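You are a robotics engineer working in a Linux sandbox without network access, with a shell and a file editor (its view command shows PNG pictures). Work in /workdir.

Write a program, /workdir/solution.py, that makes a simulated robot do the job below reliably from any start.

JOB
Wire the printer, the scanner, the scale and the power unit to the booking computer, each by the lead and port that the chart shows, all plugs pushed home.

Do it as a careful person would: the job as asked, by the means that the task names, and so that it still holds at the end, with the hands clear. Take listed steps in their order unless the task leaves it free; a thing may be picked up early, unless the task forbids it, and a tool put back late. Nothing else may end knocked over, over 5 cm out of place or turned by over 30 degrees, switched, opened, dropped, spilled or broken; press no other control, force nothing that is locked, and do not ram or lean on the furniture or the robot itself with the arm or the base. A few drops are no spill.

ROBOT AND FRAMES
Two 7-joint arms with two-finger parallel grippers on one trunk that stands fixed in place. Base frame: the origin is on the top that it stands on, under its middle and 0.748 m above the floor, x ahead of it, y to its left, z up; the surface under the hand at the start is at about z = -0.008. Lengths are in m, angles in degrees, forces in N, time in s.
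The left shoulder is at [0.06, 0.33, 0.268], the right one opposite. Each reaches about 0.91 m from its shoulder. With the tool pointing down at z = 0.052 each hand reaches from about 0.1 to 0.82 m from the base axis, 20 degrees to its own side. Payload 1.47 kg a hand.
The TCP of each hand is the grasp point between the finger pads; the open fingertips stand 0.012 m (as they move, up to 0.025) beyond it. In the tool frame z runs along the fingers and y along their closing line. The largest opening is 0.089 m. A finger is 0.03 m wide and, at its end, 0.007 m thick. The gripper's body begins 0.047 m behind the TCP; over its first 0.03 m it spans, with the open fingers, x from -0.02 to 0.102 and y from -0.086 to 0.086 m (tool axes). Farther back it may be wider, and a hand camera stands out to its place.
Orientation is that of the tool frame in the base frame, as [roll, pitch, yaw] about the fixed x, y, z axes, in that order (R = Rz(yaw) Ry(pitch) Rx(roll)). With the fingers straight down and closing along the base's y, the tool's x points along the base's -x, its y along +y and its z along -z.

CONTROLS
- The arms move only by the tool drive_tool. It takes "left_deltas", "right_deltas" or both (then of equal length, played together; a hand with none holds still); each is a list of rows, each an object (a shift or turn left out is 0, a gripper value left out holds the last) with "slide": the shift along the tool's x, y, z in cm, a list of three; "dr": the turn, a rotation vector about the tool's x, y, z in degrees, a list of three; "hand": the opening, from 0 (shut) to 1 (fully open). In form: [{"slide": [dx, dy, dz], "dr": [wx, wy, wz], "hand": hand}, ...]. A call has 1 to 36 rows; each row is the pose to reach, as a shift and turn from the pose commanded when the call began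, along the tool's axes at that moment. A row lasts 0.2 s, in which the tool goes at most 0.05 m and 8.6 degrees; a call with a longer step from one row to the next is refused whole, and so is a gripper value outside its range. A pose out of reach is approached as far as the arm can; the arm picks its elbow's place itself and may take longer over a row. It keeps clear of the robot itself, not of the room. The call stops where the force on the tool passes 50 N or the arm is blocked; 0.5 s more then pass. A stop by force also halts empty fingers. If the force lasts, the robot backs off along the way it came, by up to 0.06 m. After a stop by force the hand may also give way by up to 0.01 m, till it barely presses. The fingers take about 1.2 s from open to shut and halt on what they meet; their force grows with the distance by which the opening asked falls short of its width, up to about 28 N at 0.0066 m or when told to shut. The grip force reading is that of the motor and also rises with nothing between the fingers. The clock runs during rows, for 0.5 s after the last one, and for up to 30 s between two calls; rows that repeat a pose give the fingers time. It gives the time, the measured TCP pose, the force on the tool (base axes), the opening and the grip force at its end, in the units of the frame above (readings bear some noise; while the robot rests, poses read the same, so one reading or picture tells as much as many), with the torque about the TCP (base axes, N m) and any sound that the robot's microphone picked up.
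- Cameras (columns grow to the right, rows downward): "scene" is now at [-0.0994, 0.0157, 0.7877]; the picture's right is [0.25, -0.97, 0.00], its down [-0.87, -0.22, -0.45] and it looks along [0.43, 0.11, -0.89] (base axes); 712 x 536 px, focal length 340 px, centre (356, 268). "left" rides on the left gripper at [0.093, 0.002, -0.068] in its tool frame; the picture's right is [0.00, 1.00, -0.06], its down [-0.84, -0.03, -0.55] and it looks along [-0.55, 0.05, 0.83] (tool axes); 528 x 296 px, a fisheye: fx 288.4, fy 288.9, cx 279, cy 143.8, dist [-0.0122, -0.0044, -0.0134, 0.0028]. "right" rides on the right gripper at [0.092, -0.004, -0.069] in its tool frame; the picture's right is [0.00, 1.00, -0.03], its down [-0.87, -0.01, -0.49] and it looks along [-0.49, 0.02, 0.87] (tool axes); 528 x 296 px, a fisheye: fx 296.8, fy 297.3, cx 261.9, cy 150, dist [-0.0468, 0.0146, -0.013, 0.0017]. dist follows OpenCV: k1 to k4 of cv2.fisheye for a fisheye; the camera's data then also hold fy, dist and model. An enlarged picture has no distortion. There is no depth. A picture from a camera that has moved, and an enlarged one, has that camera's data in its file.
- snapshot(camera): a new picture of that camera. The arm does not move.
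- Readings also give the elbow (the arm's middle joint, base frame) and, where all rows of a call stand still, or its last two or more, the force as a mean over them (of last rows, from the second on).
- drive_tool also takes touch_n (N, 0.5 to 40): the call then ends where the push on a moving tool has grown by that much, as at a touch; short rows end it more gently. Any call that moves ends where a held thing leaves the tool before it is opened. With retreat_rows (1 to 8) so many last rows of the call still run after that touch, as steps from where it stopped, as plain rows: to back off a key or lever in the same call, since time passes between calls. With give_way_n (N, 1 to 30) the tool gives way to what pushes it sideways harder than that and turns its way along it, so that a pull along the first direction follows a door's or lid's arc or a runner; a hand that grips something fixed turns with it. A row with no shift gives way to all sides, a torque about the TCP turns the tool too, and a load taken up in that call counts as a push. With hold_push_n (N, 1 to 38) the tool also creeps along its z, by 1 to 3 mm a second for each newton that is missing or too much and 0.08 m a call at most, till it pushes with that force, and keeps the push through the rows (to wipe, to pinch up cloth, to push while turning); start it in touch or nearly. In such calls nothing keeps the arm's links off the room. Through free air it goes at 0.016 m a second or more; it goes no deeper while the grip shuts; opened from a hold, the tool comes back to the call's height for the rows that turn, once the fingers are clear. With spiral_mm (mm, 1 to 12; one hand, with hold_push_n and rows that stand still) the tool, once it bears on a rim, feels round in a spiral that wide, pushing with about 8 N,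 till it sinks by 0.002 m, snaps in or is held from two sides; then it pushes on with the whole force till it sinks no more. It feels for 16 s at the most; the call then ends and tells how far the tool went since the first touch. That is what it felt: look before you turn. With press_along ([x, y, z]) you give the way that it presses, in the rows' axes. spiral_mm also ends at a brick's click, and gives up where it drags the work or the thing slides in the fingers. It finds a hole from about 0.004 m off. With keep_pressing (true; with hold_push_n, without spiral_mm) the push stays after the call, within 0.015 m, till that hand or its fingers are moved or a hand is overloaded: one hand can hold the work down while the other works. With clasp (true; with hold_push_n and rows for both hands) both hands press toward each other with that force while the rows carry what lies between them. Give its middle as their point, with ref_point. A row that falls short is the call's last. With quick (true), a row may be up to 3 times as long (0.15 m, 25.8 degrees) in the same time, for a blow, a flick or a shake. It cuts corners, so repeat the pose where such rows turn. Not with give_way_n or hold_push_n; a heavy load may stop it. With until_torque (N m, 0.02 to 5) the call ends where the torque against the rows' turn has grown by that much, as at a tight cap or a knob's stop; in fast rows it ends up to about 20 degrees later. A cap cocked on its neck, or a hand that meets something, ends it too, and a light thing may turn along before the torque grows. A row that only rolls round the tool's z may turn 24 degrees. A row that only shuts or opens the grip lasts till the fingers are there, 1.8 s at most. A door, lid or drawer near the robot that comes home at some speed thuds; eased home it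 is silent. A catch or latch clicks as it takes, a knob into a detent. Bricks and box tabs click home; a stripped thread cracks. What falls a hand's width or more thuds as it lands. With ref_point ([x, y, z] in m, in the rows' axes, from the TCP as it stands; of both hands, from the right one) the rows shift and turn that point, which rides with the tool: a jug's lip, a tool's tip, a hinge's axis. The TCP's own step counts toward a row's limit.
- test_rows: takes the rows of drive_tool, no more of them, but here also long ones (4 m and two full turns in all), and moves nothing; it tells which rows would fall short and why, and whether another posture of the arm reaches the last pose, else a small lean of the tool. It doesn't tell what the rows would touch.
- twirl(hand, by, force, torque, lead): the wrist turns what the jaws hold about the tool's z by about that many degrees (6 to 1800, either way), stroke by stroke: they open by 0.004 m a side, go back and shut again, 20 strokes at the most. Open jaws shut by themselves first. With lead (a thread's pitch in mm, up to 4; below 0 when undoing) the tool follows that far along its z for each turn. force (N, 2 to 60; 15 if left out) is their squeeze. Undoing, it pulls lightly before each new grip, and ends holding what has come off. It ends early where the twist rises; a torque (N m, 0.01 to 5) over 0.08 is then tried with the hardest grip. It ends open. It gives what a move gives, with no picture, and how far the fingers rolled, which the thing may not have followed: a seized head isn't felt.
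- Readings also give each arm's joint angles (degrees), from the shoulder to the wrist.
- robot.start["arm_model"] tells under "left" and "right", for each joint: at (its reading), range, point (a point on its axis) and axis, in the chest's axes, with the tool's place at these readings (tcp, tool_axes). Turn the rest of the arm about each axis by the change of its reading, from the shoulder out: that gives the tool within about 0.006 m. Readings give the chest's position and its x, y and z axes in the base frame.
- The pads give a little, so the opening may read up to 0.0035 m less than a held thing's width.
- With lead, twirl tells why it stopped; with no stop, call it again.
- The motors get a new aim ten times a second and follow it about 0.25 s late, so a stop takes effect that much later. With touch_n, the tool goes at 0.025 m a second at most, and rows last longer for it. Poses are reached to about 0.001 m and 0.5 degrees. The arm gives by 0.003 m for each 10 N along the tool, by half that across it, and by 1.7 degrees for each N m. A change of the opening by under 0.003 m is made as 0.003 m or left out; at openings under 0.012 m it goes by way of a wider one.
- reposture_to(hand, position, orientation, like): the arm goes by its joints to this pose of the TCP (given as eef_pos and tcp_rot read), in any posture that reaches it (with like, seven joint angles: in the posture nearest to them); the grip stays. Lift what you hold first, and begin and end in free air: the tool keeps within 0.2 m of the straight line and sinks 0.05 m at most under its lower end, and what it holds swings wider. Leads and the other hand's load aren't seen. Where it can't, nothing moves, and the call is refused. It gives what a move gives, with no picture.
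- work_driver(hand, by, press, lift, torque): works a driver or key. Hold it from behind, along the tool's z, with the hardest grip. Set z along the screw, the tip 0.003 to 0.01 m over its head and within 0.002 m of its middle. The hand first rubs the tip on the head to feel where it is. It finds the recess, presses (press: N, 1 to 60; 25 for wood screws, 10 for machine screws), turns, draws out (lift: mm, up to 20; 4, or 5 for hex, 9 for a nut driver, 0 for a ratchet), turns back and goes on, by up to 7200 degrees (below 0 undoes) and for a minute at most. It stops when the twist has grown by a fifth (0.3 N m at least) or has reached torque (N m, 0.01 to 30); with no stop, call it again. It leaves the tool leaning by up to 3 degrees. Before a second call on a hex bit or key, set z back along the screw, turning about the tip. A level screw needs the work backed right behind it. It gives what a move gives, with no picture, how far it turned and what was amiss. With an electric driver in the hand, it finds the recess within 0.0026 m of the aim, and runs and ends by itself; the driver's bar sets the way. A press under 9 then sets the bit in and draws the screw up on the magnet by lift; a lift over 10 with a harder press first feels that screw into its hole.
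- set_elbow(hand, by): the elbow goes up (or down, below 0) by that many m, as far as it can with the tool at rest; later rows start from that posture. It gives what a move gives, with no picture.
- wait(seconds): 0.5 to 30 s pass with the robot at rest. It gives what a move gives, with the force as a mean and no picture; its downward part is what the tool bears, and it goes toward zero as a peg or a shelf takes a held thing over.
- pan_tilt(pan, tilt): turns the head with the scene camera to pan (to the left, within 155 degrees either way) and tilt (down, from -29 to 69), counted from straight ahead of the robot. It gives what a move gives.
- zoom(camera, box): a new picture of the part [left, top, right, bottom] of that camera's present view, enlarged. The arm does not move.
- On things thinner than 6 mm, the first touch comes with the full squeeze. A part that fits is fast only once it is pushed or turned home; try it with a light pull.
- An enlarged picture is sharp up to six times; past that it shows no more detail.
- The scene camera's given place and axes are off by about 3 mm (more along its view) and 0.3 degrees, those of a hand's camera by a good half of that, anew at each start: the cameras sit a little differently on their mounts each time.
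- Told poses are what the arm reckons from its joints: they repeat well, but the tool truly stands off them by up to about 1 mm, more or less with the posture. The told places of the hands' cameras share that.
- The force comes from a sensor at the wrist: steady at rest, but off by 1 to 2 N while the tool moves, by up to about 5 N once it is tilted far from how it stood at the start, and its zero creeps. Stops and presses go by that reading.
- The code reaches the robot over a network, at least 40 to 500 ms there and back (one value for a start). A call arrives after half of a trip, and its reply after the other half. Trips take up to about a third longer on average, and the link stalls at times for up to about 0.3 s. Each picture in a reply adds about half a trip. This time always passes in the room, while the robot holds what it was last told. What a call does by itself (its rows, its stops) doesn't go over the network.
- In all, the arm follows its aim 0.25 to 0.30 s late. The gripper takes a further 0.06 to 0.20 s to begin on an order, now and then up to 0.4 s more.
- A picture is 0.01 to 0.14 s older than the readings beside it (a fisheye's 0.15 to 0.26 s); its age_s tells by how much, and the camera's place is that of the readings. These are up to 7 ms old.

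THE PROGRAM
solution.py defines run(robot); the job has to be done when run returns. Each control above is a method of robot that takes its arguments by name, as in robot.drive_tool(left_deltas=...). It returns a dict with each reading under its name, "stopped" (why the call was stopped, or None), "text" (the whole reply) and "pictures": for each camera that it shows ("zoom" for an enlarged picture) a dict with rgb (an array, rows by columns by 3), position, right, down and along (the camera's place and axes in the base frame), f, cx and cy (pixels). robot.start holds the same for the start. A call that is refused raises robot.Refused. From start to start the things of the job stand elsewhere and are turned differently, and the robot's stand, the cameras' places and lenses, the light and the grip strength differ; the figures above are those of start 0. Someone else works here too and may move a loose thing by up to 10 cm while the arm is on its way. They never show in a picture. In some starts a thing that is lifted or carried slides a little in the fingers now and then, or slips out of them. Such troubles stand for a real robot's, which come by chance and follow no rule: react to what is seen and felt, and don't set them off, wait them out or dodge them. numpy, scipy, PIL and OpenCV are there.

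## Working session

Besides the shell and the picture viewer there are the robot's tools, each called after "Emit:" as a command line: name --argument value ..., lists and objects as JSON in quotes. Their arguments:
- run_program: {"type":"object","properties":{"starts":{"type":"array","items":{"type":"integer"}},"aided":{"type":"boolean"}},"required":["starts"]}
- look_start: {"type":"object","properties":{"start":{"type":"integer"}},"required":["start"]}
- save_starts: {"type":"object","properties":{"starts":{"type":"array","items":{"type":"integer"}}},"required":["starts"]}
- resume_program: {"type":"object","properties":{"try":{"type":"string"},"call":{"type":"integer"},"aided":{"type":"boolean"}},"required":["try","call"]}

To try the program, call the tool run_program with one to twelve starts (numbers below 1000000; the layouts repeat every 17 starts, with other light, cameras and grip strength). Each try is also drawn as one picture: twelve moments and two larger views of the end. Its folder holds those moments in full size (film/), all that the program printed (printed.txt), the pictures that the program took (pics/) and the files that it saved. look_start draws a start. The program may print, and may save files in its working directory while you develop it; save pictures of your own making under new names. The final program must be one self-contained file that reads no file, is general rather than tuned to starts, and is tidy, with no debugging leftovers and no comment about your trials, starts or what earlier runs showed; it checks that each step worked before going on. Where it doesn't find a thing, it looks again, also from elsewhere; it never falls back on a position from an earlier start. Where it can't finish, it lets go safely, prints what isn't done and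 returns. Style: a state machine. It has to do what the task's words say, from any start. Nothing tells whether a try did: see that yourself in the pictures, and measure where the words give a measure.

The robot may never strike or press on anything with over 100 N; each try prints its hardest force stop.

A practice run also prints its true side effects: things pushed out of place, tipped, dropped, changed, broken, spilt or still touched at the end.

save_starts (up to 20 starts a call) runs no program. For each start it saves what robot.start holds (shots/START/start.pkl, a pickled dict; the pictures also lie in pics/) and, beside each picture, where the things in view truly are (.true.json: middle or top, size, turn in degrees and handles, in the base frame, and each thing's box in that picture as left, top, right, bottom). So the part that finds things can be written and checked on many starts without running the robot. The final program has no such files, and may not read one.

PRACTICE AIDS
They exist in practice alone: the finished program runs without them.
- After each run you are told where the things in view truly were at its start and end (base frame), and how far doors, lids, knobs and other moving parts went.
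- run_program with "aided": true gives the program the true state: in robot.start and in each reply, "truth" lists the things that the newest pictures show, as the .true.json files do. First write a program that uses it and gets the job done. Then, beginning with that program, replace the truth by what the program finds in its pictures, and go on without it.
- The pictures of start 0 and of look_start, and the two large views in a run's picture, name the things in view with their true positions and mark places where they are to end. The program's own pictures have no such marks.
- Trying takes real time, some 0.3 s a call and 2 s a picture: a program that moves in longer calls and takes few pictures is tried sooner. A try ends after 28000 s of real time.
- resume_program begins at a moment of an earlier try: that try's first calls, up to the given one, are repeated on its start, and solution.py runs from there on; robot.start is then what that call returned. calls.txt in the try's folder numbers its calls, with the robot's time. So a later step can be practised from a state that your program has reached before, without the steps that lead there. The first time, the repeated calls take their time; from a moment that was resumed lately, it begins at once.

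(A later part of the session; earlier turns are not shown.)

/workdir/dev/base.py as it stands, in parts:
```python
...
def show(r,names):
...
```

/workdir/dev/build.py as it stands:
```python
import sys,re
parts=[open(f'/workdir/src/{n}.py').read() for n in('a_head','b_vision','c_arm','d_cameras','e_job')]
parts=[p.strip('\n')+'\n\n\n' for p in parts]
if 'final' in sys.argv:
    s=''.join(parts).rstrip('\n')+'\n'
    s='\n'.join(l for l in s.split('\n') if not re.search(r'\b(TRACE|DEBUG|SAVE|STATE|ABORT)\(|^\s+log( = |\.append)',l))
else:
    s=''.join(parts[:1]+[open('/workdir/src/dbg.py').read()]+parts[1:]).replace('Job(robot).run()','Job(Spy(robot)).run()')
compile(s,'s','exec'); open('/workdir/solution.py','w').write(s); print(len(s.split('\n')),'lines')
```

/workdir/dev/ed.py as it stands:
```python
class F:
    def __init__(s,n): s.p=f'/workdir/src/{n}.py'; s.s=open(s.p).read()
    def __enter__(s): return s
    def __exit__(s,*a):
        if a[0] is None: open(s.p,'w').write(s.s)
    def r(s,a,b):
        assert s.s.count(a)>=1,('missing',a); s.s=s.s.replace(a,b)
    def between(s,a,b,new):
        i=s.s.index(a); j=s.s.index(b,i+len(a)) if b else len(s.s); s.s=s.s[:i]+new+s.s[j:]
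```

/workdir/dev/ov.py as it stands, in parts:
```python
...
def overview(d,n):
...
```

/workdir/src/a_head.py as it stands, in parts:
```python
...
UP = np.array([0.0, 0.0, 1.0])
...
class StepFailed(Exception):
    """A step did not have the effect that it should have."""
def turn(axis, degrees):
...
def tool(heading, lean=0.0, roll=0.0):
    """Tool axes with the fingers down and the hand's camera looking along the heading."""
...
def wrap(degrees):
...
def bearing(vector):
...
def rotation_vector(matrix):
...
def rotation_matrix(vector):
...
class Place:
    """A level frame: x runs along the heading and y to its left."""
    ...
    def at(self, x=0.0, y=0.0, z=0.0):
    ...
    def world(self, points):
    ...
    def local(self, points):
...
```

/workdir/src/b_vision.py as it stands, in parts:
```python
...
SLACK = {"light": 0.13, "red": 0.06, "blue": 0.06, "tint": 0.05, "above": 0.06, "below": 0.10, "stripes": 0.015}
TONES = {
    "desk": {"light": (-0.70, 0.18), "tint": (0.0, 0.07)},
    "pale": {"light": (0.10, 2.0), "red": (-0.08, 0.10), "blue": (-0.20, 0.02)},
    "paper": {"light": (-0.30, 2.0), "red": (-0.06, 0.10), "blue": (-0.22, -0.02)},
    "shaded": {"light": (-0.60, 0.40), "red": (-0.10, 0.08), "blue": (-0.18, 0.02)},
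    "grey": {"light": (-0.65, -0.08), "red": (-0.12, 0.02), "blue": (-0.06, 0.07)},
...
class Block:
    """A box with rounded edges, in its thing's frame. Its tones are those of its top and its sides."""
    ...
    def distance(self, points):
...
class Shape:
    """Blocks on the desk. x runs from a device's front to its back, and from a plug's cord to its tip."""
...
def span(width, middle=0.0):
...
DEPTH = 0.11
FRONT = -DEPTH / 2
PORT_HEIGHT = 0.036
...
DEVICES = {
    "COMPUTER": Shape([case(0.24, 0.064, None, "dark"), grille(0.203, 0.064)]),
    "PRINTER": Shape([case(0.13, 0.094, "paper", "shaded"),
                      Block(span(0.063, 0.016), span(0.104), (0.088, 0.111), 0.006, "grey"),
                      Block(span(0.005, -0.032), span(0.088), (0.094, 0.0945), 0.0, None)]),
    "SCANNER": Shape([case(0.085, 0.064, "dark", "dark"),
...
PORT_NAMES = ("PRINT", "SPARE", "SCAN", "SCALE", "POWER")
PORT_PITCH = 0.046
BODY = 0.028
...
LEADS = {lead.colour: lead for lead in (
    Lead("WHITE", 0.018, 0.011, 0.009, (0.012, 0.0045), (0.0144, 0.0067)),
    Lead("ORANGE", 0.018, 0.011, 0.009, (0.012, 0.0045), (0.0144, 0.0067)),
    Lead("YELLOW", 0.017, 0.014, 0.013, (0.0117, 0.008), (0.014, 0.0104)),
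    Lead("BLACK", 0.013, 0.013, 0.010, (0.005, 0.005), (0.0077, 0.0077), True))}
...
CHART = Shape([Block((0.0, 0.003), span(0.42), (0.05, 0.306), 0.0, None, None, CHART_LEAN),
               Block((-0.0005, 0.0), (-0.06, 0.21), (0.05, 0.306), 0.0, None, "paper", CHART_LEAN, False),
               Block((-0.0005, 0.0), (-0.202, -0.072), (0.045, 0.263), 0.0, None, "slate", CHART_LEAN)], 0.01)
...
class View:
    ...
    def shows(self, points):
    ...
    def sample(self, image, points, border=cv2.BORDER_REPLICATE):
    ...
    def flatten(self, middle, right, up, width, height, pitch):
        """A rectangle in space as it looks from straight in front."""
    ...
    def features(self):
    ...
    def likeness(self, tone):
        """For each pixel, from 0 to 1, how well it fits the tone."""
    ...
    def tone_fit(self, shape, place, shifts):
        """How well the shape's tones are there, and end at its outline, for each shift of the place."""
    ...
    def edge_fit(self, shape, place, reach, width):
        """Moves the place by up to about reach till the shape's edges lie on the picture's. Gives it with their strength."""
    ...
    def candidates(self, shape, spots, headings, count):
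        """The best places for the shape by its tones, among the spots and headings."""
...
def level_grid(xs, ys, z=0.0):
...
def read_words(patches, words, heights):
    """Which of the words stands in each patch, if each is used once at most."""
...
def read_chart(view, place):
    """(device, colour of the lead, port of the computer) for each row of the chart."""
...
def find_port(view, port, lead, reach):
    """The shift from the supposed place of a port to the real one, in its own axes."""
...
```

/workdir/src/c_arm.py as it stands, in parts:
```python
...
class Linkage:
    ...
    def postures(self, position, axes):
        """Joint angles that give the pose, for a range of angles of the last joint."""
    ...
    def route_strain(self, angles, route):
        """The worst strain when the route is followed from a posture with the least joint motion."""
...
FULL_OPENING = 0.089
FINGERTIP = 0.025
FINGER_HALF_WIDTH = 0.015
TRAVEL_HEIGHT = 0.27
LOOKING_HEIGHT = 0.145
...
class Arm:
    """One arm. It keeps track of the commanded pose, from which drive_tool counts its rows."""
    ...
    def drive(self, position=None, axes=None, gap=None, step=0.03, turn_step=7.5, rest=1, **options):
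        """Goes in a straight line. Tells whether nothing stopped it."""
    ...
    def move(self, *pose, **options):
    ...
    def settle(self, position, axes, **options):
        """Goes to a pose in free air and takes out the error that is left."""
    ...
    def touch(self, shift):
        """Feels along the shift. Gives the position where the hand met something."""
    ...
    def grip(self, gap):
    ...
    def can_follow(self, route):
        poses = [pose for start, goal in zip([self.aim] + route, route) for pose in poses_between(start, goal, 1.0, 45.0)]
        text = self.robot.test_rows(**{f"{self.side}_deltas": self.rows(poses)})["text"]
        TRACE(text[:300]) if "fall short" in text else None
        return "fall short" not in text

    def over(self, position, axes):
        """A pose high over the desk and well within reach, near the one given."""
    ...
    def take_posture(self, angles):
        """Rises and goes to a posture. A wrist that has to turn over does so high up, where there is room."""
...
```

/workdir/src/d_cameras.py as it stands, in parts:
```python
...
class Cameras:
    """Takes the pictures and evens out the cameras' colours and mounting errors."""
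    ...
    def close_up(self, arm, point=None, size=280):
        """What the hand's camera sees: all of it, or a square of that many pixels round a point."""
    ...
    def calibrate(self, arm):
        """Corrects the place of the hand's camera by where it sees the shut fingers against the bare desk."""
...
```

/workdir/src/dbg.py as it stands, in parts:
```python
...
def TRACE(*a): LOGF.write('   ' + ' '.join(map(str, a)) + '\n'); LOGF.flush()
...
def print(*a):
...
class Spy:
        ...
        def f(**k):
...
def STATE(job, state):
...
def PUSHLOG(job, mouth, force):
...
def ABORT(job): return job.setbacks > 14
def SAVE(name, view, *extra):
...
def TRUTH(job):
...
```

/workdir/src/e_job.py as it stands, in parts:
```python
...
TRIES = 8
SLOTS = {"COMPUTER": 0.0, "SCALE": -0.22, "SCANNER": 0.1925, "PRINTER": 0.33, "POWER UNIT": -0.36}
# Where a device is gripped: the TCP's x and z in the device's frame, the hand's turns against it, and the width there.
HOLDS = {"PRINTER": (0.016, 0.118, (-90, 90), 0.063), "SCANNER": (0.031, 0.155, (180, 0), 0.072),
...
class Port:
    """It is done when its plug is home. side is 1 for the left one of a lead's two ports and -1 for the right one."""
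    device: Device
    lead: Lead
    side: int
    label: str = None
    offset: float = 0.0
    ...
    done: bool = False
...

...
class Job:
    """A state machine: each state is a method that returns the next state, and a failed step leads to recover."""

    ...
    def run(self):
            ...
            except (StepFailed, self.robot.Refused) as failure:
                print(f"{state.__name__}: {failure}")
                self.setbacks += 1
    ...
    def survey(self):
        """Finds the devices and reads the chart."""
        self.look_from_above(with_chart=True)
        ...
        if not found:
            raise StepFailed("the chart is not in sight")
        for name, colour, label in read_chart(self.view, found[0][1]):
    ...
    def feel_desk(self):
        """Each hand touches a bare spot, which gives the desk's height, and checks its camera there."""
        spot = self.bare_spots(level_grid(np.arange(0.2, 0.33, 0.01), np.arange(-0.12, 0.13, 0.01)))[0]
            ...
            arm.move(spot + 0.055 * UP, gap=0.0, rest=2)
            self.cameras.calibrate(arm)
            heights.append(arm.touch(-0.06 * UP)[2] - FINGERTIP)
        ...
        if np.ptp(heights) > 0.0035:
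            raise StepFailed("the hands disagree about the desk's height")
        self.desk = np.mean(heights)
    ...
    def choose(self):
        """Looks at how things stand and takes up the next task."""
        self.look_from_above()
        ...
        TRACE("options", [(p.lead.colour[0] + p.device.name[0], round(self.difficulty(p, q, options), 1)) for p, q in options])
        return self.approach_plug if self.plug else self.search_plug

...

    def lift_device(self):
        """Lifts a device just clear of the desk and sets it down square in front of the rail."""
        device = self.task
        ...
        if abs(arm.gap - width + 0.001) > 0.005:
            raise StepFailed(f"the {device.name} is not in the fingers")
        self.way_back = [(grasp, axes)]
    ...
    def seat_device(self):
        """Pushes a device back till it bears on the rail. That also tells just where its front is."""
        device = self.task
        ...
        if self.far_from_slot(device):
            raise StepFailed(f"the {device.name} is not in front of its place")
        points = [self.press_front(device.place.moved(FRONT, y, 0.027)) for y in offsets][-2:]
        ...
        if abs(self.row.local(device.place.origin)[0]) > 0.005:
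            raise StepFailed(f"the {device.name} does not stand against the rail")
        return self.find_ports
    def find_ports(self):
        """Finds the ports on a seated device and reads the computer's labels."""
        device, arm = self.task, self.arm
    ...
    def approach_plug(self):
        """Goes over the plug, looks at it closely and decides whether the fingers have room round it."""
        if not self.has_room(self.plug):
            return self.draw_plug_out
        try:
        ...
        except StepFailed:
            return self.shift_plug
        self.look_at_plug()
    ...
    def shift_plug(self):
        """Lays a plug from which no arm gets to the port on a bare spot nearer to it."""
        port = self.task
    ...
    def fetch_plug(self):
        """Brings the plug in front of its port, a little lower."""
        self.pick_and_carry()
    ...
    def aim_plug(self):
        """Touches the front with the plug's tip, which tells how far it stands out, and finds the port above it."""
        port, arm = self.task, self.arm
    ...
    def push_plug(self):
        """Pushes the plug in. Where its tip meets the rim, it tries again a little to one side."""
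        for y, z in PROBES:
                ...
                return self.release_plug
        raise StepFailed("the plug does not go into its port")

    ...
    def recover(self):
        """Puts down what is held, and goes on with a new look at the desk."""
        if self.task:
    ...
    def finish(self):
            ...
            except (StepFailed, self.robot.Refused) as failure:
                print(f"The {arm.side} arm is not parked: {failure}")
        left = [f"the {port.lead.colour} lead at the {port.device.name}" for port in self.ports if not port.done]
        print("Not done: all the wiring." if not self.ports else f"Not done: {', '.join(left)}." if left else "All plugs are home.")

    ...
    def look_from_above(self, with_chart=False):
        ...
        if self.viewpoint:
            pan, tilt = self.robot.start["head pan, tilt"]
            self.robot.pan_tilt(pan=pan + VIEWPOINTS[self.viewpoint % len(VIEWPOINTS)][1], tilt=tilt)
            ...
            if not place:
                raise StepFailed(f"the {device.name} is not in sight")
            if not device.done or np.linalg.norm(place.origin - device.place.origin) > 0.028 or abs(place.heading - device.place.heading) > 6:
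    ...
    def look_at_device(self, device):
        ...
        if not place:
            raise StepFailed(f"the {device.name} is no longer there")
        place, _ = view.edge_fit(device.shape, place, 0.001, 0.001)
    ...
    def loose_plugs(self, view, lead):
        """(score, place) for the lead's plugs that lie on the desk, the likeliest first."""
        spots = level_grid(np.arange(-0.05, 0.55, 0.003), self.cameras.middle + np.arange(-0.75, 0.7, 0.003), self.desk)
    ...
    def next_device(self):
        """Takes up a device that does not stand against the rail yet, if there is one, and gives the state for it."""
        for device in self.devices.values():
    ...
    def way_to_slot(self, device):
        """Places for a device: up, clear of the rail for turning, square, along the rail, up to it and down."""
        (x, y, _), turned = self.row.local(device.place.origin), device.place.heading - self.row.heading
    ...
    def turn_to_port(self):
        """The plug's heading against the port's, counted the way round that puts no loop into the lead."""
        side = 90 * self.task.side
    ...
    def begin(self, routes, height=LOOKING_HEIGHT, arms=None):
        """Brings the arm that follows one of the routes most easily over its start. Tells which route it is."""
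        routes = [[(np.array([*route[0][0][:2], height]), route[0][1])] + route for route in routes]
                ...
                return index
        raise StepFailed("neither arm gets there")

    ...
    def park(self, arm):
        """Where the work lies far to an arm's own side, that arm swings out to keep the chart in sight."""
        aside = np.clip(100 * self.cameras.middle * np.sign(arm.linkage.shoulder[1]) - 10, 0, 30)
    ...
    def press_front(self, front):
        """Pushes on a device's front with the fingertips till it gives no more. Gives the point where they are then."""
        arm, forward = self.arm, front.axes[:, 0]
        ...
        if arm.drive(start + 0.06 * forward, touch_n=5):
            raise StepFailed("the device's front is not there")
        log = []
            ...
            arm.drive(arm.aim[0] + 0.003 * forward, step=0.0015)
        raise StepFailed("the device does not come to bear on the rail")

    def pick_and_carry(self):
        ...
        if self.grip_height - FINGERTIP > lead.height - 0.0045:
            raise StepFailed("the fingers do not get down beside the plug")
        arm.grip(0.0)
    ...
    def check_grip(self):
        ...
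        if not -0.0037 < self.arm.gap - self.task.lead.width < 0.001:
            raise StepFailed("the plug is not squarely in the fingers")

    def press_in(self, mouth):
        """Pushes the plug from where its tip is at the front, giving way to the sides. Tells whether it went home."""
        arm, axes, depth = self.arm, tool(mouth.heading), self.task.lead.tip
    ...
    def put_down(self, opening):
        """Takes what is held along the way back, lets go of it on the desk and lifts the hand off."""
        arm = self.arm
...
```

```bash
cd /workdir; cp -r src tmp/src_016; python - <<'EOF'
import sys; sys.path.insert(0,'dev')
from ed import F
with F('b_vision') as f:
    f.r('''    def hides(self, points, eye):''','''    def corners(self, margin):
        return self.middle + np.array(list(itertools.product((1, -1), repeat=3))) * (self.half + margin) @ self.axes.T

    def hides(self, points, eye):''')
    f.between('''    def shape(self):
        level, colour''','''LEADS = ''','''    @cached_property
    def plug(self):
        level, colour, (tip_width, tip_height) = self.height / 2, self.colour, self.tip_size
        return Shape([Block(span(BODY), span(self.width), (0.0, self.height), 0.002, colour, colour),
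                      Block((-0.034, -BODY / 2), span(0.0055), span(0.0055, level), 0.002, colour),
                      Block((BODY / 2, BODY / 2 + self.tip), span(tip_width), span(tip_height, level), 0.0, None)],
                     0.004, "desk")

    @cached_property
    def cord(self):
        return Shape([Block(span(0.03), span(CORD), (0.0, CORD), 0.002, self.colour)], 0.005, "desk")


''')
    f.r('BODY = 0.028\n','BODY = 0.028\nCORD = 0.0045\n')
    f.r('''        self.maps = {}

    def project''','''        self.fingers = []
        self.maps = {}

    def project''')
    f.r('''    def square(self, size):''','''    def without(self, image, solids):
        """The image with zeros where any of the convex solids, each given by its corners, would show."""
        image = np.array(image, np.float32)
        for corners in solids:
            cv2.fillConvexPoly(image, cv2.convexHull(np.int32(np.c_[self.project(corners)])), 0)
        return image

    def square(self, size):''')
    f.between('''            self.maps[tone] = np.exp(''','''    def tone_fit''','''            misfit = sum(((self.features[name] - np.clip(self.features[name], *limits)) / SLACK[name]) ** 2
                         for name, limits in TONES[tone].items())
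            self.maps[tone] = self.without(np.exp(-misfit), self.fingers)
        return self.maps[tone]

    def strands(self, colours):
        """For each pixel, from 0 to 1, how much it looks like a lead of one of the colours."""
        return np.minimum(np.max([self.likeness(colour) for colour in colours], axis=0), 1 - self.likeness("desk"))

''')
    f.between('''    def candidates(''','''def mosaic''','''    def candidates(self, shape, spots, headings, count, least_fit=0.15):
        """The best places for the shape by its tones, among the spots and headings."""
        best = np.zeros((len(spots), 2))
        sectors = np.round(np.arctan2(*(spots - self.eye).T[1::-1]) / 0.3)
        for sector, heading in itertools.product(np.unique(sectors), headings):
            inside = np.flatnonzero(sectors == sector)
            middle = spots[inside].mean(axis=0)
            fit = self.tone_fit(shape, Place(middle, heading), spots[inside] - middle)
            better = fit > best[inside, 0]
            best[inside[better]] = np.c_[fit, np.full(len(fit), heading)][better]
        for _ in range(count):
            if not len(spots) or best[:, 0].max() < least_fit:
                return
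            index = best[:, 0].argmax()
            yield Place(spots[index], best[index, 1])
            best[np.linalg.norm(spots - spots[index], axis=1) < 3 * shape.spacing, 0] = 0

    def refine(self, shape, place):
        """(score, place) for the best fit of the shape near a place."""
        place, _ = self.edge_fit(shape, place, 1.2 * shape.spacing, 0.4 * shape.spacing)
        place, edges = self.edge_fit(shape, place, 0.25 * shape.spacing, 0.25 * shape.spacing)
        return edges * self.tone_fit(shape, place, np.zeros((1, 3)))[0], place

    def find(self, shape, spots, headings, count=3, guess=None):
        """(score, place) for the places where the shape seems to be, the best first."""
        steps = np.arange(-8, 9) * shape.spacing / 2
        near, turns = level_grid(steps, steps), np.arange(-9, 10, 3)
        places = [next(self.candidates(shape, place.world(near), place.heading + turns, 1), place)
                  for place in self.candidates(shape, spots, headings, count)]
        found = sorted((self.refine(shape, place) for place in places + [guess] if place), key=lambda item: -item[0])
        return [(score, place) for rank, (score, place) in enumerate(found)
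                if all(place.distance(better.origin) > 0.03 for _, better in found[:rank])]

    def best(self, shape, spots, headings, least_score, guess=None):
        found = self.find(shape, spots, headings, guess=guess)
        return found[0][1] if found and found[0][0] > least_score else None


''')
with F('a_head') as f:
    f.r('''    def moved(self''','''    def distance(self, point):
        return float(np.hypot(*(point - self.origin)[:2]))

    def moved(self''')
    f.r('@dataclass\nclass Place','@dataclass(eq=False)\nclass Place')
    f.r('import dataclass, field','import dataclass')
with F('c_arm') as f:
    f.between('def hand_outline','class Arm:','''@lru_cache
def hand_outline(gap):
    """Points on the outside of the fingers, the gripper's body and the camera, in the tool's frame."""
    points = []
    for above_tips in np.arange(0.0, 0.18, 0.006):
        side = gap / 2 + np.interp(above_tips, (0.0, 0.044, 0.058, 0.072, 0.1), (0.007, 0.018, 0.032, 0.038, 0.044))
        front = np.interp(above_tips, (0.05, 0.072, 0.1, 0.12), (FINGER_HALF_WIDTH, 0.02, 0.02, 0.04))
        points.append(level_grid((-front, 0.0, front), np.linspace(-side, side, 7), FINGERTIP - above_tips))
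        if above_tips > 0.07:
            points.append(level_grid(np.linspace(0.03, 0.115, 6), (-0.025, 0.025), FINGERTIP - above_tips))
    return np.vstack(points)


def finger_corners(gap, side):
    """The corners of a solid round one finger, in the tool's frame."""
    return np.vstack([level_grid((-0.018, 0.018), side * (gap / 2 + np.array([-0.002, thickness])), z)
                      for thickness, z in ((0.009, FINGERTIP + 0.002), (0.028, -0.035))])


def hold_at(place, degrees=0.0, height=LOW_HOLD):
    """The pose of a hand that holds a plug from above, with the front of its body clear of the fingers."""
    return place.at(-0.0055, 0.0, height), tool(place.heading + degrees)


''')
    f.r('FINGER_HALF_WIDTH = 0.015\n','FINGER_HALF_WIDTH = 0.015\nLOW_HOLD = FINGERTIP + 0.0013\n')
    f.r('touch_n=4):','touch_n=4):')
with F('a_head') as f: f.r('import cached_property','import cached_property, lru_cache')
with F('d_cameras') as f:
    f.r('''        desk = level_grid(np.arange(0.1''','''        view.fingers = [position + finger_corners(arm.gap, side) @ axes.T for side in (1, -1)]
        desk = level_grid(np.arange(0.1''')
EOF
rm src/e_job.py
cat > src/e_desk.py <<'EOF'
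# ---------------------------------------------------------------- what is known about the desk

RAIL_HEIGHT = 0.05
BASE_RADIUS = 0.066
CARRYING_HEIGHT = 0.04
SLOTS = {"COMPUTER": 0.0, "SCALE": -0.22, "SCANNER": 0.1925, "PRINTER": 0.33, "POWER UNIT": -0.36}
# A plug's score in a picture: from FAINT on it may be there, from SURE on it is.
FAINT, SURE = 0.12, 0.3


@dataclass(eq=False)
class Device:
    """It is done when it stands against the rail, which takes the push of the plugs. seen is where the head saw it then."""
    name: str
    place: Place = None
    seen: Place = None
    done: bool = False
    failures: float = 0

    @property
    def shape(self):
        return DEVICES[self.name]

    def has_moved(self, place):
        before, slack = (self.seen, 0.002) if self.seen else (self.place, 0.02)
        x, y, _ = np.abs(before.local(place.origin))
        swing = np.radians(abs(place.heading - before.heading)) * self.shape.blocks[0].half[1]
        return max(x + swing, y / 2) > slack


@dataclass(eq=False)
class Port:
    """It is done when its plug is home. side is 1 for the left one of a lead's two ports and -1 for the right one."""
    device: Device
    lead: Lead
    side: int
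    label: str = None
    offset: float = 0.0
    partner: "Port" = None
    pushed: bool = False
    filled: bool = False
    awkward: bool = False
    failures: float = 0

    @property
    def done(self):
        return self.pushed and self.filled

    @property
    def place(self):
        return self.device.place.moved(FRONT, self.offset, PORT_HEIGHT)

    def looks_filled(self, view, device_place):
        neck = device_place.world(level_grid(FRONT - np.arange(0.02, 0.045, 0.002), [self.offset], PORT_HEIGHT + 0.003))
        steps = np.arange(-4, 5) * 0.001
        return view.sample(view.likeness(self.lead.colour), neck + level_grid(steps, steps)[:, None]).mean(axis=1).max() > 0.58

    def turn_from(self, plug):
        """The plug's heading against the port's, counted the way round that puts no loop into the lead."""
        return 90 * self.side + wrap(plug.heading - self.place.heading - 90 * self.side)

    def way(self, plug, goal=None):
        """Places that take a plug over the other leads and clear of the devices to a goal, or else to just below the port."""
        port, lead = self.place, self.lead
        goal = goal or port.moved(-BODY / 2 - lead.tip - 0.014, 0, -0.010 - lead.height / 2)
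        start, end = (*port.local(plug.origin), self.turn_from(plug)), (*port.local(goal.origin), goal.heading - port.heading)
        raised = np.array([start, end])
        raised[:, 2] = CARRYING_HEIGHT - PORT_HEIGHT
        across = np.linspace(*np.minimum(raised, (-0.1, np.inf, np.inf, np.inf)), 2 + int(abs(start[3] - end[3]) / 90))
        return [port.moved(*step) for step in (start, raised[0], *across, raised[1], end)]


class Desk:
    """Where the things are, and where there is room for a hand."""

    def __init__(self, middle, bases):
        self.middle, self.bases = middle, np.array(bases)[:, :2]
        self.devices = {name: Device(name) for name in SLOTS}
        self.computer = self.devices["COMPUTER"]
        self.ports = []
        self.height = 0.0
        self.row = None
        self.view = None

    def ports_of(self, device):
        return [port for port in self.ports if port.device is device]

    def spots(self, near, far, pitch):
        return level_grid(np.arange(near, far, pitch), self.middle + np.arange(-0.75, 0.7, pitch), self.height)

    def depth(self, place):
        """How far a place lies in front of the row of devices."""
        return FRONT - self.row.local(place.origin)[0]

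    # ------------------------------------------------------------ devices

    def update(self, view):
        """Finds the devices and their plugs in a new overview. One that has moved and still lacks a plug is seated anew."""
        self.view = view
        for device in self.devices.values():
            guess, ports = device.seen or device.place, self.ports_of(device)
            score, place = view.refine(device.shape, guess.moved(z=self.height - guess.origin[2])) if guess else (0, None)
            if score < 0.22 or not device.done:
                place = view.best(device.shape, self.spots(0.24, 0.7, 0.01), np.arange(-84, 85, 12), 0.15, place)
            if not place:
                raise StepFailed(f"the {device.name} is not in sight")
            for port in ports:
                port.filled = port.looks_filled(view, place)
                TRACE("PORT", port.lead.colour, device.name, port.pushed, port.filled) if port.pushed != port.filled else None
            if not device.done or device.has_moved(place):
                TRACE("moved", device.name, ((device.seen or device.place).local(place.origin) * 1000).round(1), round(place.heading - (device.seen or device.place).heading, 1)) if device.done else None
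                device.done = device.done and all(port.done for port in ports)
                device.place, device.seen = place, None
            if device.done:
                device.seen = device.seen or place

    def slot(self, device):
        if device.name == "POWER UNIT":
            return min(SLOTS[device.name], self.row.local(self.devices["SCALE"].place.origin)[1] - 0.135)
        return SLOTS[device.name]

    def far_from_slot(self, device):
        if device is self.computer:
            return False
        (x, y, _), turned = self.row.local(device.place.origin), device.place.heading - self.row.heading
        slide, aside, askew = (0.1, 0.025, 20) if device.name == "SCALE" else (0.03, 0.015, 9)
        return not -slide < x < 0.03 or abs(y - self.slot(device)) > aside or abs(turned) > askew

    def way_to_slot(self, device):
        """Places for a device: up, clear of the rail for turning, square, along the rail, up to it and down."""
        (x, y, _), turned = self.row.local(device.place.origin), device.place.heading - self.row.heading
        behind = x > DEPTH / 2
        lift = 0.018 + RAIL_HEIGHT * behind
        swing = np.hypot(*device.shape.blocks[0].half[:2]) - DEPTH / 2 + 0.005
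        free = x if behind else min(x, -swing * min(abs(turned) / 25, 1), -0.005)
        slot = self.slot(device)
        steps = [(x, y, 0, turned), (x, y, lift, turned), (free, y, lift, turned), (free, y, lift, 0),
                 (free, slot, lift, 0), (-0.005 - 0.005 * behind, slot, lift, 0), (-0.005, slot, 0, 0)]
        return [self.row.moved(*step) for step in steps]

    # ------------------------------------------------------------ leads

    def lead_spots(self, view, lead, width):
        """Spots on the open desk where the lead's colour shows, at least so wide."""
        tops = self.spots(-0.05, 0.55, 0.003) + 0.6 * lead.height * UP
        tops = tops[view.shows(tops)]
        column, row = view.project(tops)
        tops = tops[cv2.erode(view.likeness(lead.colour), view.square(width))[row.astype(int), column.astype(int)] > 0.3]
        for device in self.devices.values():
            for block in self.solids(device):
                tops = tops[~block.hides(device.place.local(tops), device.place.local(view.eye))]
        return tops - 0.6 * lead.height * UP

    def loose_plugs(self, view, lead):
        """(score, place) for the lead's plugs that lie on the desk, the likeliest first."""
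        spots = self.lead_spots(view, lead, 0.005)
        for port in self.ports:
            if port.filled and port.lead is lead:
                sight = port.place.at(-BODY / 2) - view.eye
                seeming = view.eye + sight * (self.height + lead.height / 2 - view.eye[2]) / sight[2]
                spots = spots[np.linalg.norm(spots - seeming, axis=1) > 0.035]
        return [(score, place) for score, place in view.find(lead.plug, spots, np.arange(-180, 180, 15), 5) if score > FAINT]

    def plug_for(self, port, found):
        """(score, place) of the plug for this port, among those found: a lead's left end goes to its left port."""
        def outward(item):
            return port.side * self.row.axes[:, 1] @ (item[1].at(0.1) - (port.place.origin + port.partner.place.origin) / 2)

        if not port.partner.filled:
            both = len(found) > 1 and found[1][0] > SURE
            found = [max(found[:2], key=outward)] if both else [item for item in found if outward(item) > 0]
        return found[0] if found else (0.0, None)

    def cord_from(self, start, lead):
        """Places along the lead's cord, in their order from a point near one of its ends, as far as the head can follow it."""
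        spots = self.lead_spots(self.view, lead, 0.0)
        pieces, cord = list(self.view.candidates(lead.cord, spots, np.arange(-90, 90, 10), 40, 0.5)), []
        while pieces and (piece := min(pieces, key=lambda place: place.distance(start))).distance(start) < 0.11:
            pieces = [place for place in pieces if place.distance(piece.origin) < place.distance(start) or place.distance(start) > 0.11]
            pieces.remove(piece)
            cord.append(piece)
            start = piece.origin
        return cord

    def difficulty(self, port, plugs):
        """Plugs near a front come first, before others go in above them; then the outer ends, which draws the leads apart.

        Worst is to lay a lead across one whose plug has to come back over it.
        """
        plug = plugs[port]
        depth = self.depth(plug) if plug else 0.25
        if depth < 0.1 and port.failures < 3 and not self.has_room(plug, port.lead):
            return depth - 1.0
        cost = 0.4 * port.failures ** 2 + 6.0 * (port.device is self.computer) + 6.0 * depth
        for other, place in plugs.items():
            if place and other.lead is not port.lead and self.depth(place) < max(depth, 0.15) + 0.02:
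                crossing, end = other.side * other.place.local([port.place.origin, place.origin])[:, 1]
                cost += 40 * crossing * (0 < crossing < end + 0.02) + (abs(crossing - end) < 0.035)
        return cost

    # ------------------------------------------------------------ room for the hand

    def solids(self, device):
        """The device's blocks and those of the plugs in it."""
        return device.shape.blocks + [Block((FRONT - 0.045, FRONT), span(port.lead.width, port.offset), span(0.012, PORT_HEIGHT), 0.0, None)
                                      for port in self.ports_of(device) if port.filled]

    def clearance(self, pose, gap, but=None):
        """The least distance from the hand to the devices, the plugs in them and the arms' bases."""
        points = pose[0] + hand_outline(gap) @ pose[1].T
        near = [device for device in self.devices.values() if device is not but and device.place.distance(pose[0]) < 0.3]
        distances = [block.distance(device.place.local(points)).min() for device in near for block in self.solids(device)]
        return min(distances + [np.linalg.norm(points[:, None, :2] - self.bases, axis=2).min() - BASE_RADIUS])

    def has_room(self, plug, lead, degrees=0.0, margin=0.004):
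        return self.clearance(hold_at(plug, degrees), lead.opening) > margin

    def in_the_open(self, place):
        return self.depth(place) > 0.085 and np.linalg.norm(self.bases - place.origin[:2], axis=1).min() > 0.19

    def barest(self, spots):
        """The spot with the most bare desk round it."""
        room = cv2.distanceTransform(np.uint8(self.view.likeness("desk") > 0.5), cv2.DIST_L2, 3)
        return spots[self.view.sample(room, spots[None]).argmax()]

    def landing(self, view, plug, lead, degrees):
        """How far ahead of their hold on a plug the open fingers can come down between the leads, if anywhere."""
        own = [block.corners(0.0015) for block in lead.plug.blocks] + [lead.plug.blocks[1].corners(0.003) - (0.012, 0, 0)]
        strands = view.without(view.strands(LEADS), [plug.world(corners) for corners in own])
        across = np.linspace(-1, 1, 23) * (lead.opening / 2 + 0.008)
        fingers = np.vstack([level_grid(np.arange(-0.022, 0.012, 0.002), across, z) for z in (0.003, 0.022)])
        offsets = sorted(np.arange(-7, 17) * 0.003, key=abs)
        TRACE("landing", "".join(str(min(int(view.sample(strands, plug.moved(x).world(fingers)[None]).mean() / 0.005), 9)) + "|" * int(x == 0) for x in sorted(offsets)))
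        return next((offset for offset in offsets if view.sample(strands, plug.moved(offset).world(fingers)[None]).mean() < 0.005
                     and self.has_room(plug.moved(offset), lead, degrees)), None)

    def fingertips_on(self, plug, lead, axes):
        """A pose with the shut fingers on the plug's top and clear of all else, if there is one."""
        top = plug.at(z=lead.height + FINGERTIP)
        shifts = sorted(level_grid(np.arange(0, -0.0125, -0.002), np.arange(-0.012, 0.013, 0.003)), key=np.linalg.norm)
        poses = ((top + self.row.axes @ shift, axes) for shift in shifts)
        return next((pose for pose in poses if self.clearance(pose, 0.0) > 0.0035), None)

    def way_out(self, view, plug, lead, pose):
        """The shift that slides a plug past the fewest leads to where the fingers have room round it, if there is one."""
        strands = view.strands(set(LEADS) - {lead.colour})
        patch = plug.world(level_grid(np.arange(-0.03, 0.025, 0.003), np.arange(-0.024, 0.025, 0.003), 0.004))

        def cost(shift):
            halfway, there = view.sample(strands, patch + np.outer((0.5, 1.0), shift)[:, None]).mean(axis=1)
            return halfway / 2 + there + np.linalg.norm(shift) + max(-shift @ plug.axes[:, 0], 0.0)

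        shifts = [turn("z", degrees)[:, 0] * length for degrees in range(0, 360, 20) for length in np.arange(0.02, 0.11, 0.01)]
        return next((shift for shift in sorted(shifts, key=cost)
                     if self.has_room(Place(plug.origin + shift, plug.heading), lead, margin=0.017)
                     and all(self.clearance((pose[0] + share * shift, pose[1]), 0.0) > 0.003 for share in (0.1, 0.25, 0.5, 1.0))), None)
EOF
cat > src/f_job.py <<'EOF'
# ---------------------------------------------------------------- the job

TRIES = 10
# Where a device is gripped: the TCP's x and z in the device's frame, the hand's turns against it, and the width there.
HOLDS = {"PRINTER": (0.016, 0.118, (-90, 90), 0.063), "SCANNER": (0.031, 0.155, (180, 0), 0.072),
         "POWER UNIT": (0.0, 0.062, (180, 0), 0.080), "SCALE": (0.016, 0.085, (90, -90), 0.070)}
# For each new try at seeing the desk: the swing of the parked arms and the head's extra pan.
VIEWPOINTS = ((0, 0), (-15, -5), (20, 5), (-10, 10), (35, -10))
# Shifts to the side and upward with which a plug is offered to its port.
PROBES = 0.0014 * np.array([(0, 0), (0, 1), (0, -1), (1, 0), (-1, 0), (0, 2), (0, -2), (0, 3)])


class Job:
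    """A state machine: each state is a method that returns the next state, and a failed step leads to recover."""

    def __init__(self, robot):
        self.robot = robot
        self.arms = [Arm(robot, side) for side in ("left", "right")]
        self.cameras = Cameras(robot)
        self.desk = Desk(self.cameras.middle, [arm.linkage.shoulder for arm in self.arms])
        self.arm = self.arms[0]       # the one at work
        self.task = None              # the device or port in hand
        self.plug = None              # where that port's plug lies
        self.close_view = None        # the hand's last look at it
        self.misses = 0               # looks that did not find it where it was expected
        self.grip_height = LOW_HOLD   # of the TCP over the underside of the held plug
        self.mouth = None             # the TCP's place with the plug's tip at the port
        self.way_back = []            # poses from a safe place for the held thing to where the hand is
        self.viewpoint = 0
        self.setbacks = 0

    def run(self):
        state = self.survey
        while state:
            STATE(self, state)
            try:
                state = state()
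            except (StepFailed, self.robot.Refused) as failure:
                print(f"{state.__name__}: {failure}")
                self.setbacks += 1
                state = self.recover if self.setbacks < 7 * TRIES else self.finish
            state = state if not ABORT(self, state) else self.finish

    # ------------------------------------------------------------ states: getting to know the desk

    def survey(self):
        """Finds the devices and reads the chart."""
        desk = self.desk
        self.look_from_above(with_chart=True)
        spots = level_grid(np.arange(0.4, 0.7, 0.01), desk.computer.place.origin[1] + np.arange(-0.4, 0.4, 0.01))
        chart = desk.view.best(CHART, spots, np.arange(-18, 19, 6), 0.0)
        if not chart:
            raise StepFailed("the chart is not in sight")
        for name, colour, label in read_chart(desk.view, chart):
            side = int(np.sign(SLOTS[name]))
            outer = Port(desk.devices[name], LEADS[colour], side)
            outer.partner = Port(desk.computer, LEADS[colour], -side, label, partner=outer)
            desk.ports += [outer, outer.partner]
        return self.feel_desk

    def feel_desk(self):
        """Each hand touches a bare spot, which gives the desk's height, and checks its camera there."""
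        spot = self.desk.barest(level_grid(np.arange(0.2, 0.33, 0.01), np.arange(-0.12, 0.13, 0.01)))
        heights = []
        for arm in self.arms:
            self.begin([[(spot + 0.02 * UP, tool(0))]], arms=[arm])
            arm.move(spot + 0.055 * UP, gap=0.0, rest=2)
            self.cameras.calibrate(arm)
            heights.append(arm.touch(-0.06 * UP)[2] - FINGERTIP)
        TRACE("desk", np.round(heights, 4))
        if np.ptp(heights) > 0.0035:
            raise StepFailed("the hands disagree about the desk's height")
        self.desk.height, self.desk.row = np.mean(heights), self.desk.computer.place
        return self.choose

    def choose(self):
        """Looks at how things stand and takes up the next task."""
        desk = self.desk
        self.look_from_above()
        if state := self.next_device():
            return state
        ports = [port for port in desk.ports if port.device.done and not port.done and port.failures < TRIES]
        if not ports:
            return self.finish
        loose = {colour: desk.loose_plugs(desk.view, LEADS[colour]) for colour in {port.lead.colour for port in ports}}
        found = {port: desk.plug_for(port, loose[port.lead.colour]) for port in ports}
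        plugs = {port: place for port, (_, place) in found.items()}
        self.task, self.misses = min(ports, key=lambda port: desk.difficulty(port, plugs)), 0
        score, self.plug = found[self.task]
        TRACE("options", " ".join(f"{p.lead.colour[0]}{p.device.name[0]}{desk.difficulty(p, plugs):.1f}/{found[p][0]:.2f}" for p in ports))
        return self.approach_plug if score > SURE else self.search_plug

    # ------------------------------------------------------------ states: standing the devices against the rail

    def lift_device(self):
        """Lifts a device just clear of the desk and sets it down square in front of the rail."""
        device, desk = self.task, self.desk
        x, z, turns, width = HOLDS[device.name]

        def route(degrees):
            return [(place.at(x, 0, z), tool(place.heading + degrees)) for place in desk.way_to_slot(device)]

        turns = [degrees for degrees in turns if desk.clearance(route(degrees)[-1], FULL_OPENING, device) > 0.0] or turns
        degrees = turns[self.begin([route(degrees) for degrees in turns], TRAVEL_HEIGHT)]
        arm = self.arm
        self.look_at_device()
        (grasp, axes), *carry, end = route(degrees)
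        arm.move((*grasp[:2], TRAVEL_HEIGHT), axes)
        arm.settle(grasp + 0.04 * UP, axes)
        arm.move(grasp, touch_n=8)
        arm.grip(0.0)
        if abs(arm.gap - width + 0.001) > 0.005:
            raise StepFailed(f"the {device.name} is not in the fingers")
        self.carry([(grasp, axes)] + carry, step=0.01, turn_step=4.0)
        self.way_back = [end]
        self.put_down(FULL_OPENING)
        device.place = desk.way_to_slot(device)[-1]
        return self.seat_device

    def seat_device(self):
        """Pushes a device back till it bears on the rail. That also tells just where its front is."""
        device, desk, place = self.task, self.desk, self.task.place
        middle = PORT_PITCH / 2 * any(port.filled and not port.offset for port in desk.ports_of(device))
        offsets = [middle] + [-1.5 * PORT_PITCH, 1.5 * PORT_PITCH] * (device is desk.computer)
        self.begin([[(place.at(-0.04, 0, 0.25), tool(place.heading))]
                    + [(place.at(FRONT - 0.04, y, 0.05), tool(place.heading, 10)) for y in offsets]], TRAVEL_HEIGHT)
        self.look_at_device()
        if desk.far_from_slot(device):
            raise StepFailed(f"the {device.name} is not in front of its place")
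        points = [self.press_front(device.place.moved(FRONT, y, 0.027)) for y in offsets]
        place = Place(device.place.origin, bearing(points[2] - points[1]) - 90 if device is desk.computer else desk.row.heading)
        device.place = place.moved(place.local(points[-1])[0] - FRONT)
        if device is desk.computer:
            desk.row = device.place
        TRACE("seated", device.name, (desk.row.local(device.place.origin) * 1000).round(1), round(place.heading, 2))
        if abs(desk.row.local(device.place.origin)[0]) > 0.005:
            raise StepFailed(f"the {device.name} does not stand against the rail")
        return self.find_ports

    def find_ports(self):
        """Finds the ports on a seated device and reads the computer's labels."""
        device, place, ports = self.task, self.task.place, self.desk.ports_of(self.task)
        self.arm.move(place.at(FRONT - 0.055, 0, 0.165), tool(place.heading), gap=FULL_OPENING, rest=3)
        view = self.cameras.close_up(self.arm, place.at(FRONT, 0, PORT_HEIGHT), 296)
        if device is self.desk.computer and not any(port.pushed for port in ports):
            offsets = PORT_PITCH * np.arange(2, -3, -1)
            patches = [view.flatten(place.at(FRONT, y, 0.053), -place.axes[:, 1], UP, 0.06, 0.02, 0.0004) for y in offsets]
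            labels = read_words(patches, PORT_NAMES, range(15, 25))
            for port in ports:
                port.offset = offsets[labels.index(port.label)]
        if port := min((port for port in ports if not port.filled), key=lambda port: abs(port.offset), default=None):
            device.place = place.moved(y=find_port(view, port.place, port.lead, (0.015, 0.006))[1])
        device.done = True
        return self.next_device() or self.choose

    # ------------------------------------------------------------ states: getting at a plug

    def search_plug(self):
        """Looks with a hand's camera for a plug that is not plainly in sight: where it may be, and where its cord leads."""
        port, desk, hint = self.task, self.desk, self.plug
        other_end = desk.plug_for(port.partner, desk.loose_plugs(desk.view, port.lead))[1]
        start = (port.partner.place if port.partner.filled or not other_end else other_end).at(-0.05)
        clues = ([hint] if hint else []) + desk.cord_from(start, port.lead)[-1:]
        looks = [place.origin[1] for place in clues] + list(start[1] + port.side * np.array([0.36, 0.12, -0.12]))
        while looks:
            y, looks = looks[0], [other for other in looks if abs(other - looks[0]) > 0.1]
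            with suppress(StepFailed):
                self.begin([[(np.array([0.3, y - 0.06 * side, TRAVEL_HEIGHT]), tool(90 * side))] for side in (1, -1)], TRAVEL_HEIGHT)
                view = self.cameras.close_up(self.arm)
                found = desk.loose_plugs(view, port.lead)
                SAVE("search", view, port.lead.colour); TRACE("search", round(y, 2), [(round(s, 2), p.origin[:2].round(2).tolist()) for s, p in found])
                self.plug = desk.plug_for(port, [(score, place) for score, place in found
                                                 if score > SURE or hint and hint.distance(place.origin) < 0.02])[1]
                if self.plug:
                    return self.approach_plug
        self.plug = None
        return self.reel_in

    def approach_plug(self):
        """Goes over the plug, looks at it closely and decides whether the fingers have room round it."""
        port = self.task
        if port.awkward or not self.desk.has_room(self.plug, port.lead):
            return self.draw_plug_out
        try:
            self.begin([[hold_at(place) for place in port.way(self.plug)]])
        except StepFailed:
            return self.shift_plug
        return self.look_at_plug() or (self.fetch_plug if self.desk.has_room(self.plug, port.lead) else self.draw_plug_out)

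    def draw_plug_out(self):
        """Puts the fingertips on a plug that is hard to grip and slides it into the open, which also lays it flat."""
        port, desk = self.task, self.desk
        port.failures, port.awkward = port.failures + 0.5, False
        straight = (self.plug.at(z=port.lead.height + FINGERTIP), tool(desk.row.heading))
        turned = [(straight[0], tool(desk.row.heading + degrees)) for degrees in (-20, 20, -60, 60, -100, 100, -140, 140, 180)]
        outward = desk.row.axes[:, 0] * np.clip(desk.depth(self.plug) - 0.1, -0.065, 0.0)
        try:
            self.begin([[pose, (pose[0] + outward, pose[1])]
                        for pose in [straight] + [pose for pose in turned if desk.clearance(pose, 0.0) > 0.015]])
        except StepFailed:
            return self.reel_in
        if state := self.look_at_plug():
            return state
        arm = self.arm
        pose = desk.fingertips_on(self.plug, port.lead, arm.aim[1])
        shift = pose and desk.way_out(self.close_view, self.plug, port.lead, pose)
        TRACE("way out", round(desk.depth(self.plug) * 1000), None if shift is None else (shift[:2] * 1000).round())
        if shift is None:
            return self.reel_in
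        arm.move((*pose[0][:2], arm.aim[0][2]), gap=0.0)
        arm.move(pose[0] + 0.045 * UP)
        arm.move(arm.touch(-0.053 * UP) - 0.0013 * UP)
        arm.drive(arm.aim[0] + shift, step=0.005, touch_n=15)
        return self.choose

    def shift_plug(self):
        """Lays a plug from which no arm gets to the port on a bare spot nearer to it."""
        port, desk = self.task, self.desk
        port.failures += 0.5
        spots = level_grid(np.arange(-0.17, -0.09, 0.01), port.side * np.arange(-0.04, 0.07, 0.01), -PORT_HEIGHT)
        spot = desk.barest(port.place.world(spots))
        options = [(Place(spot, port.place.heading + share * port.turn_from(self.plug)), degrees)
                   for share in (0.4, 0.7, 1.0) for degrees in (0, 180) if desk.has_room(self.plug, port.lead, degrees)]
        try:
            goal, degrees = options[self.begin([[hold_at(place, degrees) for place in port.way(self.plug, goal)]
                                                for goal, degrees in options])]
        except StepFailed:
            return self.reel_in
        if state := self.look_at_plug():
            return state
        self.way_back = [self.pick_and_carry(goal, degrees)]
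        self.put_down(port.lead.opening)
        port.awkward = False
        return self.choose

    def reel_in(self):
        """Pulls on the cord till a plug that is out of sight or reach lies in the open."""
        port, desk, lead = self.task, self.desk, self.task.lead
        port.failures += 1
        cord = desk.cord_from(self.plug.at(-0.04), lead) if self.plug else desk.cord_from(port.partner.place.at(-0.08), lead)[::-1]
        free = [place for place in cord if desk.in_the_open(place)]
        if len(free) < 3:
            raise StepFailed(f"neither the {lead.colour} plug nor its cord can be got at")
        pull = 0.04 + (self.plug or cord[0]).distance(free[0].origin)
        options = [(piece, min(free[index:], key=lambda place: abs(place.distance(piece.origin) - pull)).origin - piece.origin, degrees)
                   for index, piece in enumerate(free[:2]) for degrees in (0, 180)]

        def route(piece, shift, degrees):
            position, axes = hold_at(piece, degrees, FINGERTIP + 0.0005)
            return [(position + step, axes) for step in (0.0, 0.012 * UP, shift + 0.012 * UP, shift + 0.005 * UP)]

        piece, shift, degrees = options[self.begin([route(*option) for option in options])]
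        arm, steps = self.arm, np.arange(-0.021, 0.022, 0.0015)
        view = self.cameras.close_up(arm, piece.origin)
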